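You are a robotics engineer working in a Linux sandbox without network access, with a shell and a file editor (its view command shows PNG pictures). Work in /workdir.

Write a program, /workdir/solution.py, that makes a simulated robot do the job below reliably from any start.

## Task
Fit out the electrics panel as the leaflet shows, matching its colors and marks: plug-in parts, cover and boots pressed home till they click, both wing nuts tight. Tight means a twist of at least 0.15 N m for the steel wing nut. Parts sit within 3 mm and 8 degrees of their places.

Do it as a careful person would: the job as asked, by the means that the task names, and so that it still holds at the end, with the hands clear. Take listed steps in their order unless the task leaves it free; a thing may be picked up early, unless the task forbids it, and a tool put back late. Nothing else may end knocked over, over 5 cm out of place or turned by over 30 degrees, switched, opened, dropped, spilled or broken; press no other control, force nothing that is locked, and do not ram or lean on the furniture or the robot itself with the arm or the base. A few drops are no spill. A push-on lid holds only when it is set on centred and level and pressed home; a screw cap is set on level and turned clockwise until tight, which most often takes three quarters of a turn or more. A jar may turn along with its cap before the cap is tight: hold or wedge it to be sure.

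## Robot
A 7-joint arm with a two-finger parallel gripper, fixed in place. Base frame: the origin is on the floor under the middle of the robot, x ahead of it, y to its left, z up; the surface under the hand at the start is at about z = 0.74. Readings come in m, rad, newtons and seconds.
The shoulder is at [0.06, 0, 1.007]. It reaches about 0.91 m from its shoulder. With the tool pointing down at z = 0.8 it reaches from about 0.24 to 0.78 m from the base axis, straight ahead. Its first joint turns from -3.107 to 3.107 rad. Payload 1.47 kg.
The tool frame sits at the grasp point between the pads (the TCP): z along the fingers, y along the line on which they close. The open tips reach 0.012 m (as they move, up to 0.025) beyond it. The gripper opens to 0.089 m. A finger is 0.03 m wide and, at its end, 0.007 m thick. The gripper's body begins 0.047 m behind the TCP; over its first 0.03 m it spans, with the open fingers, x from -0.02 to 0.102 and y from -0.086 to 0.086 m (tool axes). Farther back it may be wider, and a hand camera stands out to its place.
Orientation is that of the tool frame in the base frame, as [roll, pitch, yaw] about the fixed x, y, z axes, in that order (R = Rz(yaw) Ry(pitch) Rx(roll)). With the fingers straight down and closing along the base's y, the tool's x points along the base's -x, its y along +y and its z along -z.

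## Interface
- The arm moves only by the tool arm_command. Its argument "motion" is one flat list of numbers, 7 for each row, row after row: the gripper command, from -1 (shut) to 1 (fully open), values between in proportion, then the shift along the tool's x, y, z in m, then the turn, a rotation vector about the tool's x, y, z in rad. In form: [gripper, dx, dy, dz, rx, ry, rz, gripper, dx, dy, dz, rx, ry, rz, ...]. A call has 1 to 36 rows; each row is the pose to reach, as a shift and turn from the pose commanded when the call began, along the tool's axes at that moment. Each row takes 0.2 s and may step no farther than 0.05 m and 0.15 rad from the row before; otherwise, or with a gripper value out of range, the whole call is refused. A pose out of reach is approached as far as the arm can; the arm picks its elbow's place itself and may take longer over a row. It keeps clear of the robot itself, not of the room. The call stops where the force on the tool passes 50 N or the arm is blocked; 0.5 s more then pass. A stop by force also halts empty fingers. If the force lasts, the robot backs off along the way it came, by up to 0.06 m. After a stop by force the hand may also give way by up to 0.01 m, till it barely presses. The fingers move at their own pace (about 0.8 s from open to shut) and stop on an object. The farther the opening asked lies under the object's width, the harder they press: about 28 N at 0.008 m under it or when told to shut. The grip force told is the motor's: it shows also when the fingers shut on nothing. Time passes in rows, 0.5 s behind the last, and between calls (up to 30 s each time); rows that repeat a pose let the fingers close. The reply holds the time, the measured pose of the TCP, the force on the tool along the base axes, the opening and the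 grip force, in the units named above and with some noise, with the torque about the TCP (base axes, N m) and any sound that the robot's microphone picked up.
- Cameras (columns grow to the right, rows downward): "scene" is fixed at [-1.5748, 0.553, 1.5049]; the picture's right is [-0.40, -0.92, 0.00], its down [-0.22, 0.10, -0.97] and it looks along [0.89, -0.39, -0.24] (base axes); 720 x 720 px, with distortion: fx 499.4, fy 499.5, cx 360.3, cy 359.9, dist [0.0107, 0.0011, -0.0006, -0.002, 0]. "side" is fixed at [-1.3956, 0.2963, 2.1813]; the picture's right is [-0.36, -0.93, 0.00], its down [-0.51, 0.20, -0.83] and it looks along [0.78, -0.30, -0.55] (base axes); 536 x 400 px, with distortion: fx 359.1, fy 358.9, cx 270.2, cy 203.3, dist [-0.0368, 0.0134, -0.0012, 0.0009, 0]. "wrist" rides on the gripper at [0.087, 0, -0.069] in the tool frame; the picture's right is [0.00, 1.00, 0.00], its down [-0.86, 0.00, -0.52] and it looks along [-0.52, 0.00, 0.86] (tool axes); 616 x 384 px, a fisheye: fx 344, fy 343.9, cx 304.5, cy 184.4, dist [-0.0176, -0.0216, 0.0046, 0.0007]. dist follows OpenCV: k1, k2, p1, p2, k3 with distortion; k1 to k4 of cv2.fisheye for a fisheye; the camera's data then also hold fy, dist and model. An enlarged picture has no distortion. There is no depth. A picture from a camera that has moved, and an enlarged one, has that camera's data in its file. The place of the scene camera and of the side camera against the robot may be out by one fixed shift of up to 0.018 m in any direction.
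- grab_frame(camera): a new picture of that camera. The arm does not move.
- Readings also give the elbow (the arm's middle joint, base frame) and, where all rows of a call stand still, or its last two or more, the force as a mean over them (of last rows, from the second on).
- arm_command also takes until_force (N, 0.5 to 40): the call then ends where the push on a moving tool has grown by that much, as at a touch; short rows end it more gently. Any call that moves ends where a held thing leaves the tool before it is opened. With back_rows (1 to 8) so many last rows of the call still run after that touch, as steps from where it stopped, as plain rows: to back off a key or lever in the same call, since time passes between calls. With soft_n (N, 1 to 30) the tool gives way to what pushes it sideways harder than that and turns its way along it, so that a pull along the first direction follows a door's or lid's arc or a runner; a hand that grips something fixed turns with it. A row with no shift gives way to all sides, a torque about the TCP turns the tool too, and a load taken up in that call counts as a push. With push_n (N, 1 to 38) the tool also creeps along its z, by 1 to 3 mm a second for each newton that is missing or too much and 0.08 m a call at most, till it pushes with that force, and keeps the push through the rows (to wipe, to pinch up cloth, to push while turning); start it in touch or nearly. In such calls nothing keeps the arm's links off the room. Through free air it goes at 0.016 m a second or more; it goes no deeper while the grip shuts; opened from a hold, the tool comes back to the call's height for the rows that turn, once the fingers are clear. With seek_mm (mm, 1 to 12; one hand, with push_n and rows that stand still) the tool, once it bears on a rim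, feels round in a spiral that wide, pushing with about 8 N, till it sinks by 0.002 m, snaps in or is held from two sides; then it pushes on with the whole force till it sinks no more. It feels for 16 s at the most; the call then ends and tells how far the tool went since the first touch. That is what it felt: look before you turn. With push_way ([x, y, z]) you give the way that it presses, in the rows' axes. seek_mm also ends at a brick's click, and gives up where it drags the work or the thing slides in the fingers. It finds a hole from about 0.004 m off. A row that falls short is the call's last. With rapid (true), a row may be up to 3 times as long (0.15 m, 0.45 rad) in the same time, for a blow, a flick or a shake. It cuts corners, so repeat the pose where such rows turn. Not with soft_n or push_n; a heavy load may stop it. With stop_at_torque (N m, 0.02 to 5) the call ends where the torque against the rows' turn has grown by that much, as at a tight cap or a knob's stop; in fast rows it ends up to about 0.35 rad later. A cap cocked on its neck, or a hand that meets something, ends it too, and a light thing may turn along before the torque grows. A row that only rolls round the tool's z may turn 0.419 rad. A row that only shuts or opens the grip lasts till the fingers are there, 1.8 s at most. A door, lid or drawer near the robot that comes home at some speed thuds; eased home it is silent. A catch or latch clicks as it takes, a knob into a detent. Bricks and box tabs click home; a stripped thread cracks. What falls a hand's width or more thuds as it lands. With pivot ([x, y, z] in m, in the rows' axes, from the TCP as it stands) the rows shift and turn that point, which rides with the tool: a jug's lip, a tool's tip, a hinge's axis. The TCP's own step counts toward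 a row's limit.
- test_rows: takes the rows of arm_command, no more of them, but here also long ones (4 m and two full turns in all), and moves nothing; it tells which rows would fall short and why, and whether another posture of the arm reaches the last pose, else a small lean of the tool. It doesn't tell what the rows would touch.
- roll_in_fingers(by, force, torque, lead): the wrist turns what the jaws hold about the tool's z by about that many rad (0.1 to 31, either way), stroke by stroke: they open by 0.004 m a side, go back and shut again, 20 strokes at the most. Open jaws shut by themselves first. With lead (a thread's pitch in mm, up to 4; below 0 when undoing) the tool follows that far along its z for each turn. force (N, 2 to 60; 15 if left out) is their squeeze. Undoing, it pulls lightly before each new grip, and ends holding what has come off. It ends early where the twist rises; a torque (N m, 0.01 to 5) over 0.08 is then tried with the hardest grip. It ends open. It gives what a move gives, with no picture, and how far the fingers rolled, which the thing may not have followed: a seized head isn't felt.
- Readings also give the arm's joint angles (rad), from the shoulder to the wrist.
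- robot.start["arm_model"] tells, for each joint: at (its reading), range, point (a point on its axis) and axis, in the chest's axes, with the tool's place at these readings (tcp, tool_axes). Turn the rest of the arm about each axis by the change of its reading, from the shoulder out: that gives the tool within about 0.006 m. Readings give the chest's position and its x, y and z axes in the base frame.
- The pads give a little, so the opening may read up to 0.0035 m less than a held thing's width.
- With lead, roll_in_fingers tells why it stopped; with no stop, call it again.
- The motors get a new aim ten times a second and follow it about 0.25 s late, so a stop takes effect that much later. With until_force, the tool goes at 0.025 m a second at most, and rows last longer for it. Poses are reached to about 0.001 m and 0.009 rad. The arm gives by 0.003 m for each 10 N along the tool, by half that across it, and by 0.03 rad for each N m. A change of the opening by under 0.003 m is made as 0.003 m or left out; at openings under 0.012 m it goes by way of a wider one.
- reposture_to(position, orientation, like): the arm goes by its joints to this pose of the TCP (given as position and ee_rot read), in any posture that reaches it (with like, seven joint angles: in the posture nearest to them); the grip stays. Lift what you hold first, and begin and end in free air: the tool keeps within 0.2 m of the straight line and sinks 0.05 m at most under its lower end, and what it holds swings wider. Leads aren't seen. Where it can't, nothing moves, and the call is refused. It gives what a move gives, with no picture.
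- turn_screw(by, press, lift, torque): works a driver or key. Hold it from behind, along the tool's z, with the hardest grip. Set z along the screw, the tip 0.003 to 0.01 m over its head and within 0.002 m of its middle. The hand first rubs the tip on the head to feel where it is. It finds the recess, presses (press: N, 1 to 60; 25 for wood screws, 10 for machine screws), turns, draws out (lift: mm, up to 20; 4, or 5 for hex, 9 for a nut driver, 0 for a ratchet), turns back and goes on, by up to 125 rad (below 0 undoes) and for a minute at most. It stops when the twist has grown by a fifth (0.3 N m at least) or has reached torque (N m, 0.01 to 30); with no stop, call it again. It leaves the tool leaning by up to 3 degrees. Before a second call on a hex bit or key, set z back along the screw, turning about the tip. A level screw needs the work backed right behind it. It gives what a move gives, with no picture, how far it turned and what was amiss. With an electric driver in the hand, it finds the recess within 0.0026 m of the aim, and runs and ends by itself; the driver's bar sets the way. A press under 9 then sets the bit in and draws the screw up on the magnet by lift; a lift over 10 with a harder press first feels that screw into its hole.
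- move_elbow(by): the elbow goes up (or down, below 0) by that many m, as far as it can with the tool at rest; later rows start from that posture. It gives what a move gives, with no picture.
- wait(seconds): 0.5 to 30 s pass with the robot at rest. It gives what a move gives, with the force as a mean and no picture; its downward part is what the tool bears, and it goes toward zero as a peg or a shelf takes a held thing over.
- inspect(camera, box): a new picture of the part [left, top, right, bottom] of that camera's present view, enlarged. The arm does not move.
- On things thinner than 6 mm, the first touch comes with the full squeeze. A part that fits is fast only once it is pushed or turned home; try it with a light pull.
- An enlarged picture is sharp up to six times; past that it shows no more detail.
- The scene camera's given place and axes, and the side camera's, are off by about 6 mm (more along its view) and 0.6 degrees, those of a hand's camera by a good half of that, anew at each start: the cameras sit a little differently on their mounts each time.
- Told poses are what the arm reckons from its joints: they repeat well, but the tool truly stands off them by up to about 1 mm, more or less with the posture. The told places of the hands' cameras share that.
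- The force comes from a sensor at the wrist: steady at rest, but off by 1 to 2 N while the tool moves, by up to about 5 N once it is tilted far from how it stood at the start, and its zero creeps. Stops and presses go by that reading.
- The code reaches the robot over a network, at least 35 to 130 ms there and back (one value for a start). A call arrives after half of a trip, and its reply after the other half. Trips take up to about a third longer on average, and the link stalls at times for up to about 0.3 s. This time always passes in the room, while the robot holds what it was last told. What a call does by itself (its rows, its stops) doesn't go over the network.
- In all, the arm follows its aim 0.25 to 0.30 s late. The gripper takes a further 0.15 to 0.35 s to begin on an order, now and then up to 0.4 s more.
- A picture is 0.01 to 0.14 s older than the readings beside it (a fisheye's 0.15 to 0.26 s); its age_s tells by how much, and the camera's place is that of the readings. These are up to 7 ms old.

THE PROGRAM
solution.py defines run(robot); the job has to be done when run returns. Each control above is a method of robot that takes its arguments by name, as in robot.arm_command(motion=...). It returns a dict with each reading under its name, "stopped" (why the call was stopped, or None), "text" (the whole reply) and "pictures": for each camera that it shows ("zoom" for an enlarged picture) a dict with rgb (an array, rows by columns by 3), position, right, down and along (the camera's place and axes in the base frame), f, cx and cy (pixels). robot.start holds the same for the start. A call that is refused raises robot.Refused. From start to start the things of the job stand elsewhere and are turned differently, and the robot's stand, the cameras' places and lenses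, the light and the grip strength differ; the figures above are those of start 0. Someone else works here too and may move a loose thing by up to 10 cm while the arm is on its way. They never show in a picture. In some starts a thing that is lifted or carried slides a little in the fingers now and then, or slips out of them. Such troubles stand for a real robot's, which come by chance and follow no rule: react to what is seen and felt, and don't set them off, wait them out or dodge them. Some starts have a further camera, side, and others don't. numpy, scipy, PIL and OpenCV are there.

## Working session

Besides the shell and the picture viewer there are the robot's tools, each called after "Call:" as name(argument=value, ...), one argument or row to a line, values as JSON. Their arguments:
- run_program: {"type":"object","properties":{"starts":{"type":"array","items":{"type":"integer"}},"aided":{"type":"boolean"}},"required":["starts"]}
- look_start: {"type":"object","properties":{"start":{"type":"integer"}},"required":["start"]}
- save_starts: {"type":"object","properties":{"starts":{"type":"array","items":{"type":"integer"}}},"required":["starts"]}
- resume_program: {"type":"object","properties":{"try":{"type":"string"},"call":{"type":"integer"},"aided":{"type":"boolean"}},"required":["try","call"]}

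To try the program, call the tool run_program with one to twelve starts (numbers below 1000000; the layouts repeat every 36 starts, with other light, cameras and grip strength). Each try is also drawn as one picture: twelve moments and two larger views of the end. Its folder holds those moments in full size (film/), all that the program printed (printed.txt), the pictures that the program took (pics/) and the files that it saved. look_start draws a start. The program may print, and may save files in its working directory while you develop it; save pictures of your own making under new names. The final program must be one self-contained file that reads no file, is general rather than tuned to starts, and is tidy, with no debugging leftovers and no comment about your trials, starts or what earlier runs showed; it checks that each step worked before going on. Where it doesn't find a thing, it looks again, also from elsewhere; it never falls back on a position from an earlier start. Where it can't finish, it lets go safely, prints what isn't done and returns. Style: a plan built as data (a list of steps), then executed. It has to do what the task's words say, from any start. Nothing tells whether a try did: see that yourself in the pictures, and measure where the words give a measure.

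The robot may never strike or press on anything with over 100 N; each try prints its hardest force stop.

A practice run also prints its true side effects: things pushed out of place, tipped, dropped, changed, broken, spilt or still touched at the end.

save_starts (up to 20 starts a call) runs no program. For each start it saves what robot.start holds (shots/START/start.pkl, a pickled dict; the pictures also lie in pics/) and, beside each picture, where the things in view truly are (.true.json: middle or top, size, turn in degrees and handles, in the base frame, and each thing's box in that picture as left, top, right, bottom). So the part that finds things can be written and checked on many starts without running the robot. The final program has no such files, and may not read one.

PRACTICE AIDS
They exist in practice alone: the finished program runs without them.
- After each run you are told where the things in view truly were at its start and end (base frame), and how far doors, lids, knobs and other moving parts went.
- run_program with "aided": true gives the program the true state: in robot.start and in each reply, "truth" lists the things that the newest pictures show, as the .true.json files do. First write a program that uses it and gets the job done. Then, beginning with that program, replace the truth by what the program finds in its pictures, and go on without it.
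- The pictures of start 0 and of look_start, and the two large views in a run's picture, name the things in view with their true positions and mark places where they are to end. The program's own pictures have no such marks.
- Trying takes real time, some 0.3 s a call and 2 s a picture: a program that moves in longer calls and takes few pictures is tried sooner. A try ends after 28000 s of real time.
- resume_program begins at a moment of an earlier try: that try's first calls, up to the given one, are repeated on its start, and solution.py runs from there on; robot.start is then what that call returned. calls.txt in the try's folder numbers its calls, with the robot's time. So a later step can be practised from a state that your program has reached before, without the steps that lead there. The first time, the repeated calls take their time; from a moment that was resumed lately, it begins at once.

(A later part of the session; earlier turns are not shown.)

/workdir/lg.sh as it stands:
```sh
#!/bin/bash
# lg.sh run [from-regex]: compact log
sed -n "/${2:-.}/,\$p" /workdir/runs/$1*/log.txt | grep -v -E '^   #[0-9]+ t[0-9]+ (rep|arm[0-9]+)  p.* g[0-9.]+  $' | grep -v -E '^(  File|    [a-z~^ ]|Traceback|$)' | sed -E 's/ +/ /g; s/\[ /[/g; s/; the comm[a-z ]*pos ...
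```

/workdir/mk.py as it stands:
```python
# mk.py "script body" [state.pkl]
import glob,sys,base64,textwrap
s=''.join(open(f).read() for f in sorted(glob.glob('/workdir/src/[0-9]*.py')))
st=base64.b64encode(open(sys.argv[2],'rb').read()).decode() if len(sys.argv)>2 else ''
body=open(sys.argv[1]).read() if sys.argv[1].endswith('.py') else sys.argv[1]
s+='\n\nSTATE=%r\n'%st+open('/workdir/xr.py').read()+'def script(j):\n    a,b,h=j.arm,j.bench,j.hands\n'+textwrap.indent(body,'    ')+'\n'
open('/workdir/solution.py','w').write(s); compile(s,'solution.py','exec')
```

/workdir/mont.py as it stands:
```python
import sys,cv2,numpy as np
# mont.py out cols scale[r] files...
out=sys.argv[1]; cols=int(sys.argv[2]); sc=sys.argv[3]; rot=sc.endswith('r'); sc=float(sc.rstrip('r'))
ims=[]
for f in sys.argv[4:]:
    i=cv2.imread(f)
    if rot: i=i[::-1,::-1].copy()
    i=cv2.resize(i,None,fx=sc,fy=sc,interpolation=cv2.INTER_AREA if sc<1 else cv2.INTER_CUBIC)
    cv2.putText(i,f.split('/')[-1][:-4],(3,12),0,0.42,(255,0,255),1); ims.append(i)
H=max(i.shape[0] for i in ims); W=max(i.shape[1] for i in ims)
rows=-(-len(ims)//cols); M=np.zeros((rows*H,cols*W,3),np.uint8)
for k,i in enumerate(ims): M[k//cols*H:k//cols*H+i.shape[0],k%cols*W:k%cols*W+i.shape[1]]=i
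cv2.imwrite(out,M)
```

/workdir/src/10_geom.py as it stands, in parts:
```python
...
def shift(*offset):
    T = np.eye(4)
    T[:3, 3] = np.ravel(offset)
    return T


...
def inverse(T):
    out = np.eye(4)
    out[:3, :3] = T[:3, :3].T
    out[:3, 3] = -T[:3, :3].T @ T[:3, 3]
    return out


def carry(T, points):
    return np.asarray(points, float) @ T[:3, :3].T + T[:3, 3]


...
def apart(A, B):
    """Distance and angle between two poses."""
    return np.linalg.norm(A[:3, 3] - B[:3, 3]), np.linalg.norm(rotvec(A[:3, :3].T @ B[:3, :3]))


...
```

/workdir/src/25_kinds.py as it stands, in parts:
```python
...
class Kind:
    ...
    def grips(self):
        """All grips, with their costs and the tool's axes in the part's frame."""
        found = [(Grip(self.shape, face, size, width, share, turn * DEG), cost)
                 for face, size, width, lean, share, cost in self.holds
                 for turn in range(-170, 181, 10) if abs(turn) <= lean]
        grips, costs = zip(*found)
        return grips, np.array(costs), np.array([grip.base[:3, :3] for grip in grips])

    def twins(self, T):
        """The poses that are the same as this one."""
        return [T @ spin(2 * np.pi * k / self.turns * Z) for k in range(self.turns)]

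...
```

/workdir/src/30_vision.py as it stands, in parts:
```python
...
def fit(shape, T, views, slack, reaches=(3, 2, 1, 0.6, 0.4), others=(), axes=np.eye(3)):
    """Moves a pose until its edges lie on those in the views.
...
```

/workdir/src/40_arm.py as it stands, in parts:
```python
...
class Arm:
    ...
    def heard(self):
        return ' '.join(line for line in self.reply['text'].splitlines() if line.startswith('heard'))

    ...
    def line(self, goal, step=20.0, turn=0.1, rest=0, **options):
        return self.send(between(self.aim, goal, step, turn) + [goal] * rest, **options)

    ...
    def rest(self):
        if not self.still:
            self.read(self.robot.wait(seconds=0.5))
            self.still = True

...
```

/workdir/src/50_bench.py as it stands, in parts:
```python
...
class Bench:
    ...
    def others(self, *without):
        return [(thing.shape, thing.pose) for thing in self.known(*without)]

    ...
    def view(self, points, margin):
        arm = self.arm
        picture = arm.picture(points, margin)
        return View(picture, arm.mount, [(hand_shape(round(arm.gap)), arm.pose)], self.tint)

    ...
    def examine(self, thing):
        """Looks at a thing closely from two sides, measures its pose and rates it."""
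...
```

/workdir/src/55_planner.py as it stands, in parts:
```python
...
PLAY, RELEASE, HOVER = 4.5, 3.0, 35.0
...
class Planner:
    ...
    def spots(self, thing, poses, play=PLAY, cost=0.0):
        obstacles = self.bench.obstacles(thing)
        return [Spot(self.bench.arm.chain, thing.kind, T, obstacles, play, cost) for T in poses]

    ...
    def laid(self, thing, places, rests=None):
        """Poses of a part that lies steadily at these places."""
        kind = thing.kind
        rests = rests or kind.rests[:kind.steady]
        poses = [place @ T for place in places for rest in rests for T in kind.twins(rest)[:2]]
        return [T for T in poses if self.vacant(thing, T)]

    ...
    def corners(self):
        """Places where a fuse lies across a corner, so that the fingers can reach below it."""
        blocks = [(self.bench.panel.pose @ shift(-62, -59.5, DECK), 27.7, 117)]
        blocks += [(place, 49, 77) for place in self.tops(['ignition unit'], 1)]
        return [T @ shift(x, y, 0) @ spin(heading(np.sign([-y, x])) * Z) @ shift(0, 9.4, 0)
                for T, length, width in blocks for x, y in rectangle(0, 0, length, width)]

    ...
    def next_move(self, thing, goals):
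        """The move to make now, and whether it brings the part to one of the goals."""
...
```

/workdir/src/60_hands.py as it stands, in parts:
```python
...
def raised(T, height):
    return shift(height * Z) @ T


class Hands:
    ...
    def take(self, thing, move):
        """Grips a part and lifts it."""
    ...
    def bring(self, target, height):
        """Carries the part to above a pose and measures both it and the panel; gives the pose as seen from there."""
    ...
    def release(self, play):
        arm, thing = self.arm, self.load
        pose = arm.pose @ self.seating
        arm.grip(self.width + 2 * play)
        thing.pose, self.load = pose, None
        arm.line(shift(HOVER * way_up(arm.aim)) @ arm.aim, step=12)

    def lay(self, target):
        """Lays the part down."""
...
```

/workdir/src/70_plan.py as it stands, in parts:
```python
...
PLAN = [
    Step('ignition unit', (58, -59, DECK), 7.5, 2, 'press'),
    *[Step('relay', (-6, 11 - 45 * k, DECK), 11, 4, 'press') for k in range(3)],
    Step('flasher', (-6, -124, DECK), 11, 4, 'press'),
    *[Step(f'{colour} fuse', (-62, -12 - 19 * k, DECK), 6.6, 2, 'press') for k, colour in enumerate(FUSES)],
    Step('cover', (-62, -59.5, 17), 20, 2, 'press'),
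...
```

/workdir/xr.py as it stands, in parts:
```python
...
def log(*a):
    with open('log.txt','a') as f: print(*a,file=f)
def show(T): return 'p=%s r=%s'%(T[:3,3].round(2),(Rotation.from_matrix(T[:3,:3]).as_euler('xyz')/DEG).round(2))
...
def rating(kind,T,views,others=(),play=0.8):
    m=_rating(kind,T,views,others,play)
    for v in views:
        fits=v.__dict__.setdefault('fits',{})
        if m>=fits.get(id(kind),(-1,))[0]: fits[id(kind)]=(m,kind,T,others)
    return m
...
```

View /workdir/m.png

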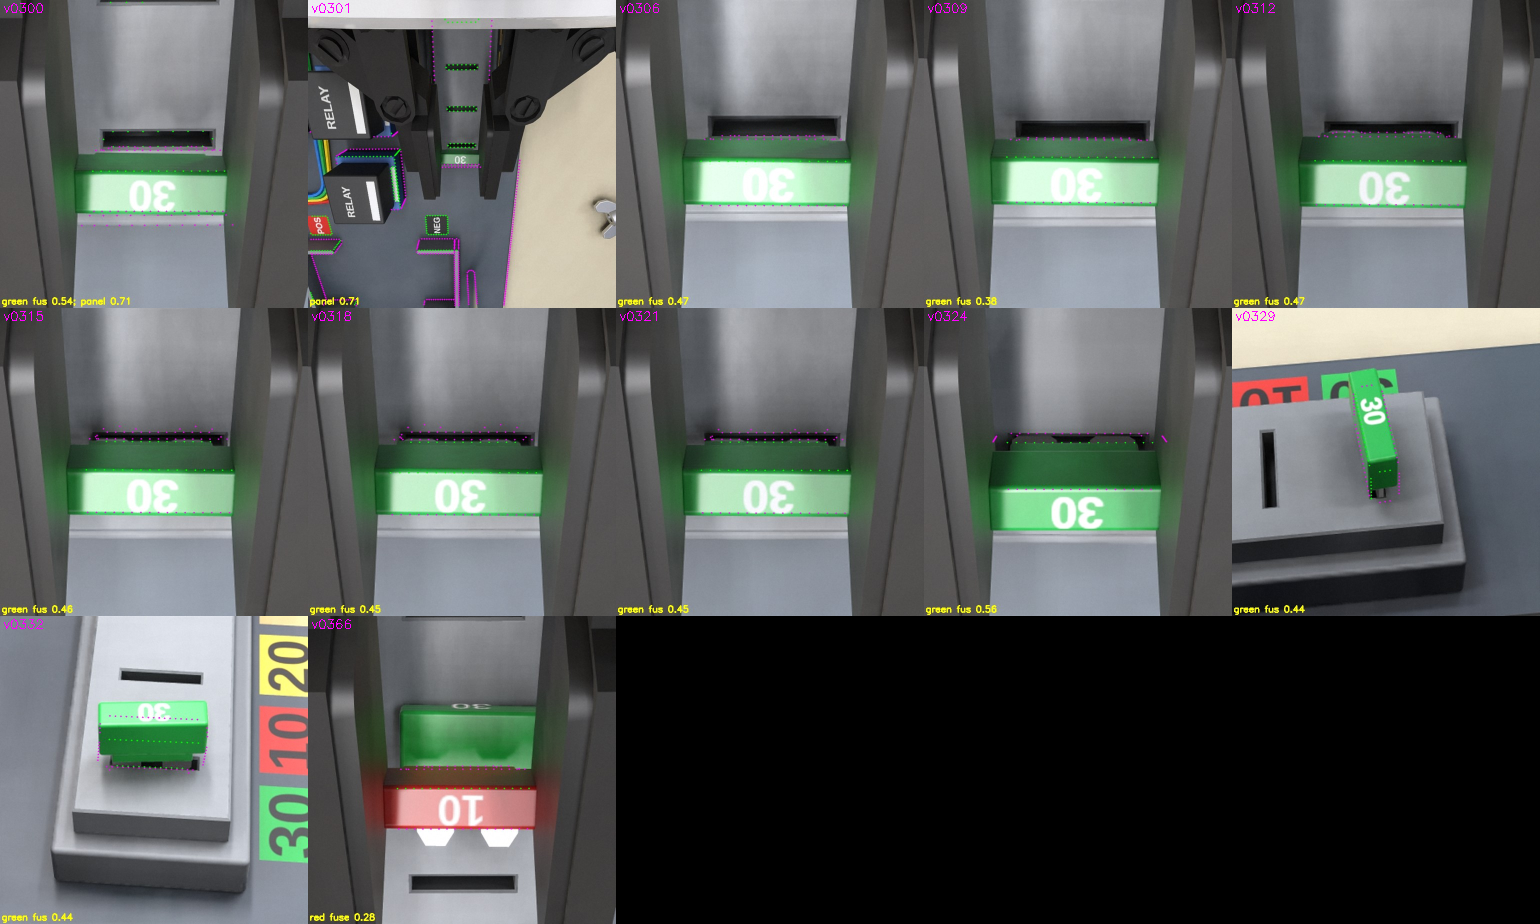

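```bash
cd /workdir && cat > e1.py <<'E'
th=h.load; h.lay(j.planner.laid(th,j.planner.corners()[:1])[0] if 0 else min(j.planner.laid(th,j.planner.corners()),key=lambda T:sum(apart(T,a.pose@h.seating)*np.array([1,30]))))
b.examine(th); seat=b.panel.pose@shift(PLAN[5].seat)
goals=j.planner.spots(th,th.kind.twins(raised(seat,1)),RELEASE)
for g in goals: g.effort[(g.pose[2,:3]@th.kind.grips[2])[:,0]>-0.1]=np.inf
move,last=j.planner.next_move(th,goals); log(inverse(move.hold)@np.r_[th.shape.middle,1]); h.take(th,move)
seen=h.bring(raised(move.spot.pose,-1),14)
def ht(pic=True):
    a.rest(); s=inverse(seen)@a.pose@h.seating; out='   height %s F%s g%.1f'%(s[:3,3].round(1),a.force,a.gap)
    if pic:
        pose=a.pose@h.seating; v=b.view(carry(pose,th.shape.middle),18)
        T=fit(th.shape,pose,[v],(3,.3,3,.7,4,.7),(3,2,1.4,1,.6,.4,.3),b.others(),a.pose[:3,:3]); rating(th.kind,T,[v],b.others())
        out+=' SEEN '+show(inverse(seen)@T)
    log(out)
for k,z in enumerate(np.arange(8,-9,-1.25)):
    a.line(raised(seen,z)@inverse(h.seating)); hd=a.heard(); ht(k%2==0)
    if hd: break
a.aim=a.pose; a.line(raised(a.aim,0.01)); h.release(RELEASE); b.examine(th)
E
python3 mk.py e1.py runs/019_start1/state276.pkl
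```

```text
(no output)
```

Call:
resume_program(
  try="019_start1",
  call=276,
)

```text
start 1: the program ran to its end; ended at 510 s after 74 calls; force stops 0; side effects: none; picture: runs/021_start1/film.png
truly, at the start (base frame, m): battery pad middle [0.507, 0.358, 0.758], turned -92.0 degrees; small battery middle [0.563, 0.208, 0.786], turned -113.0 degrees; hold-down bar middle [0.504, 0.292, 0.758], turned -92.0 degrees; steel wing nut middle [0.309, 0.287, 0.746], turned 128.0 degrees; red terminal boot middle [0.396, 0.163, 0.747], turned 134.0 degrees; steel wing nut middle [0.299, 0.011, 0.746], turned 117.0 degrees; black terminal boot middle [0.33, 0.398, 0.747], turned -21.0 degrees; beige fuse middle [0.634, -0.175, 0.743], turned 16.0 degrees; red fuse middle [0.481, -0.365, 0.743], turned 152.0 degrees; blue fuse middle [0.423, -0.449, 0.743], turned -61.0 degrees; yellow fuse middle [0.29, -0.052, 0.743], turned 4.0 degrees; white fuse middle [0.374, -0.133, 0.749], turned -142.0 degrees; green fuse middle [0.504, -0.165, 0.749], turned -115.0 degrees; relay middle [0.398, -0.276, 0.754], turned 54.0 degrees; relay middle [0.573, -0.24, 0.754], turned -140.0 degrees; relay middle [0.371, -0.514, 0.754], turned 125.0 degrees
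truly, at the end (base frame, m): battery pad middle [0.507, 0.358, 0.758], turned -92.0 degrees; small battery middle [0.563, 0.208, 0.786], turned -113.0 degrees; hold-down bar middle [0.504, 0.292, 0.758], turned -92.0 degrees; steel wing nut middle [0.309, 0.287, 0.746], turned 128.0 degrees; red terminal boot middle [0.396, 0.163, 0.747], turned 134.0 degrees; steel wing nut middle [0.299, 0.011, 0.746], turned 117.0 degrees; black terminal boot middle [0.33, 0.398, 0.747], turned -21.0 degrees; beige fuse middle [0.634, -0.175, 0.743], turned 16.0 degrees; blue fuse middle [0.423, -0.449, 0.743], turned -61.0 degrees; yellow fuse middle [0.29, -0.052, 0.743], turned 4.0 degrees; white fuse middle [0.374, -0.133, 0.749], turned -142.0 degrees; green fuse middle [0.419, 0.008, 0.749], turned 84.0 degrees; relay middle [0.464, -0.022, 0.773], turned -90.0 degrees; relay middle [0.464, -0.067, 0.773], turned -90.0 degrees; relay middle [0.464, -0.112, 0.773], turned -90.0 degrees; flasher middle [0.464, -0.157, 0.776], turned -88.0 degrees
```

```bash
cd /workdir && ./lg.sh 021 | grep -v -E "REFUSED"; python3 mont.py m.png 5 0.5 $(ls runs/021_start1/v*.jpg | tail -n +5)
```

```text
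bring(p=[-67.19 -109.34 28.53] r=[90. 0. -45.], 14) -> p=[-67.2 -109.45 28.54] r=[90. -0.02 -44.98] in-hand change p=[0.11 0.35 0.18] r=[0.1 0.15 -0.08] cpu0.7
 #282 t431 arm3 {'until_force': 3} p[-75.6 -106.3 51.6] F[-0.2 0.1 0.7] M[-0.01 -0.03 0.01] g18.8 row 3: FORCE 
lower(p=[-67.2 -109.45 26.54] r=[90. -0.02 -44.98], 3) -> 1.97 cpu0.0
lay(p=[-67.19 -109.34 28.53] r=[90. 0. -45.]) -> None cpu0.7
examine(green fuse p=[-67.19 -109.34 28.53] r=[90. 0. -45.]) -> 0.71 now green fuse p=[-67.1 -109.79 28.33] r=[91.23 -0.08 -44.71] cpu0.4
next_move(green fuse p=[-67.1 -109.79 28.33] r=[91.23 -0.08 -44.71], [2]) -> (move 3.6 w19 -> L30d p=[-62. -12. 27.] r=[0. 0. 180.], True) cpu0.1
[3.9 0. 27.45 1. ]
 #296 t455 arm6 {'until_force': 6} p[-87.2 -130. 37.6] F[-0.3 0. 0.4] M[-0.03 0.02 0. ] g27.7 
take(green fuse p=[-67.1 -109.79 28.33] r=[91.23 -0.08 -44.71], move 3.6 w19 -> L30d p=[-62. -12. 27.] r=[0. 0. 180.]) -> None pick L61u cpu0.2
bring(p=[-62. -12. 26.] r=[0. 0. 180.], 14) -> p=[-62.35 -12.13 25.96] r=[0.05 -0.1 -179.98] in-hand change p=[-0.29 0. -0.29] r=[0.01 -1.25 -0.01] cpu0.6
 height [-0.3 -0.1 8.2] F[-0.2 -0.2 0.4] g18.8 SEEN p=[-0.26 0.41 8.32] r=[-0.79 0.19 0.26]
 height [-0.4 0.2 7.3] F[0. -1. 1.1] g18.8
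 height [-0.4 0.3 6.5] F[-0.8 -0.2 3.8] g18.8 SEEN p=[-0.36 0.72 6.73] r=[-0.78 0.21 0.27]
 height [-0.5 0.3 6.1] F[-1.1 0. 5.3] g18.8
 height [-0.7 0.2 5.4] F[-1.7 0.3 7.4] g18.8 SEEN p=[-0.83 0.48 5.46] r=[-0.82 0.21 0.25]
 height [-0.7 0.2 5.4] F[-0.6 1.1 8.3] g18.8
 height [-0.8 0.2 5.3] F[-2.2 2.3 13.8] g18.8 SEEN p=[-0.93 0.62 5.42] r=[-0.81 0.14 -0.03]
 height [-0.7 0.2 5.2] F[-3.3 2.3 16.6] g18.8
 height [-0.6 0.4 5. ] F[-4.2 2.2 19. ] g18.8 SEEN p=[-0.82 0.83 5.37] r=[-1.39 0.15 0.13]
 height [-0.6 0.8 4.4] F[-7.1 0.8 21.8] g18.8
 height [-0.6 0.7 4. ] F[-7.6 0.7 23.2] g18.8 SEEN p=[-0.56 1.49 2.3 ] r=[-0.35 -0.04 0.09]
 height [-0.5 1.5 3. ] F[-8. 0.8 24.1] g18.8
 height [-0.5 1.7 2.6] F[-8.7 -0.5 25.7] g18.8 SEEN p=[-0.53 2. 2.17] r=[-0.06 0.09 0.04]
 height [-0.4 2.2 1.1] F[-8.5 -0.6 25.3] g19.3
examine(green fuse p=[-61.96 -14.33 27.04] r=[-0.09 -0.15 -179.89]) -> 0.18 now green fuse p=[-59.5 -10.86 29.24] r=[-5.39 -1.48 179.4 ] cpu0.4
=== snapshot 349 end t 509 real 106
```

View /workdir/m.png

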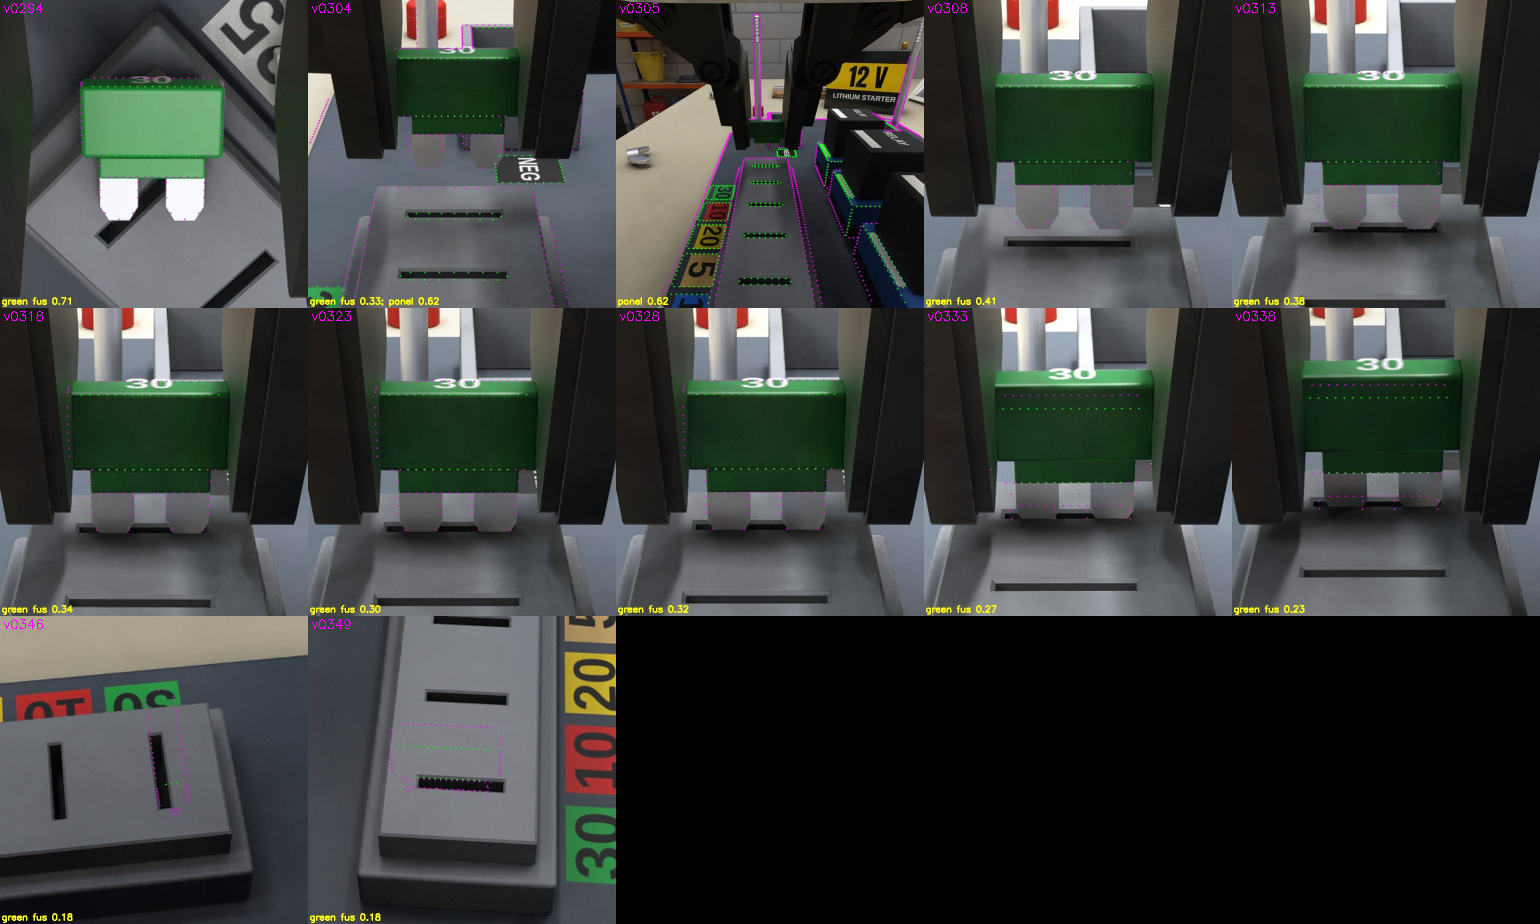

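```bash
cd /workdir && wc -l src/*.py *.py
```

```text
   245 src/10_geom.py
   146 src/20_models.py
   106 src/25_kinds.py
   197 src/30_vision.py
    91 src/35_search.py
   200 src/40_arm.py
   219 src/50_bench.py
   141 src/55_planner.py
   110 src/60_hands.py
    64 src/70_plan.py
     4 build.py
    62 dev.py
    17 e1.py
    42 lib0.py
     7 mk.py
    13 mont.py
  1644 solution.py
    11 t1.py
    14 t10.py
    11 t11.py
    16 t12.py
    11 t13.py
     8 t14.py
    15 t15.py
     5 t16.py
    10 t17.py
     9 t18.py
     8 t19.py
    26 t2.py
     7 t20.py
    19 t21.py
     7 t22.py
    11 t3.py
    60 t4.py
    20 t5.py
    20 t6.py
    17 t7.py
    11 t8.py
    18 t9.py
    11 tr.py
     7 tri.py
    18 x1.py
    29 x2.py
    19 xa.py
   102 xr.py
  3828 total
```

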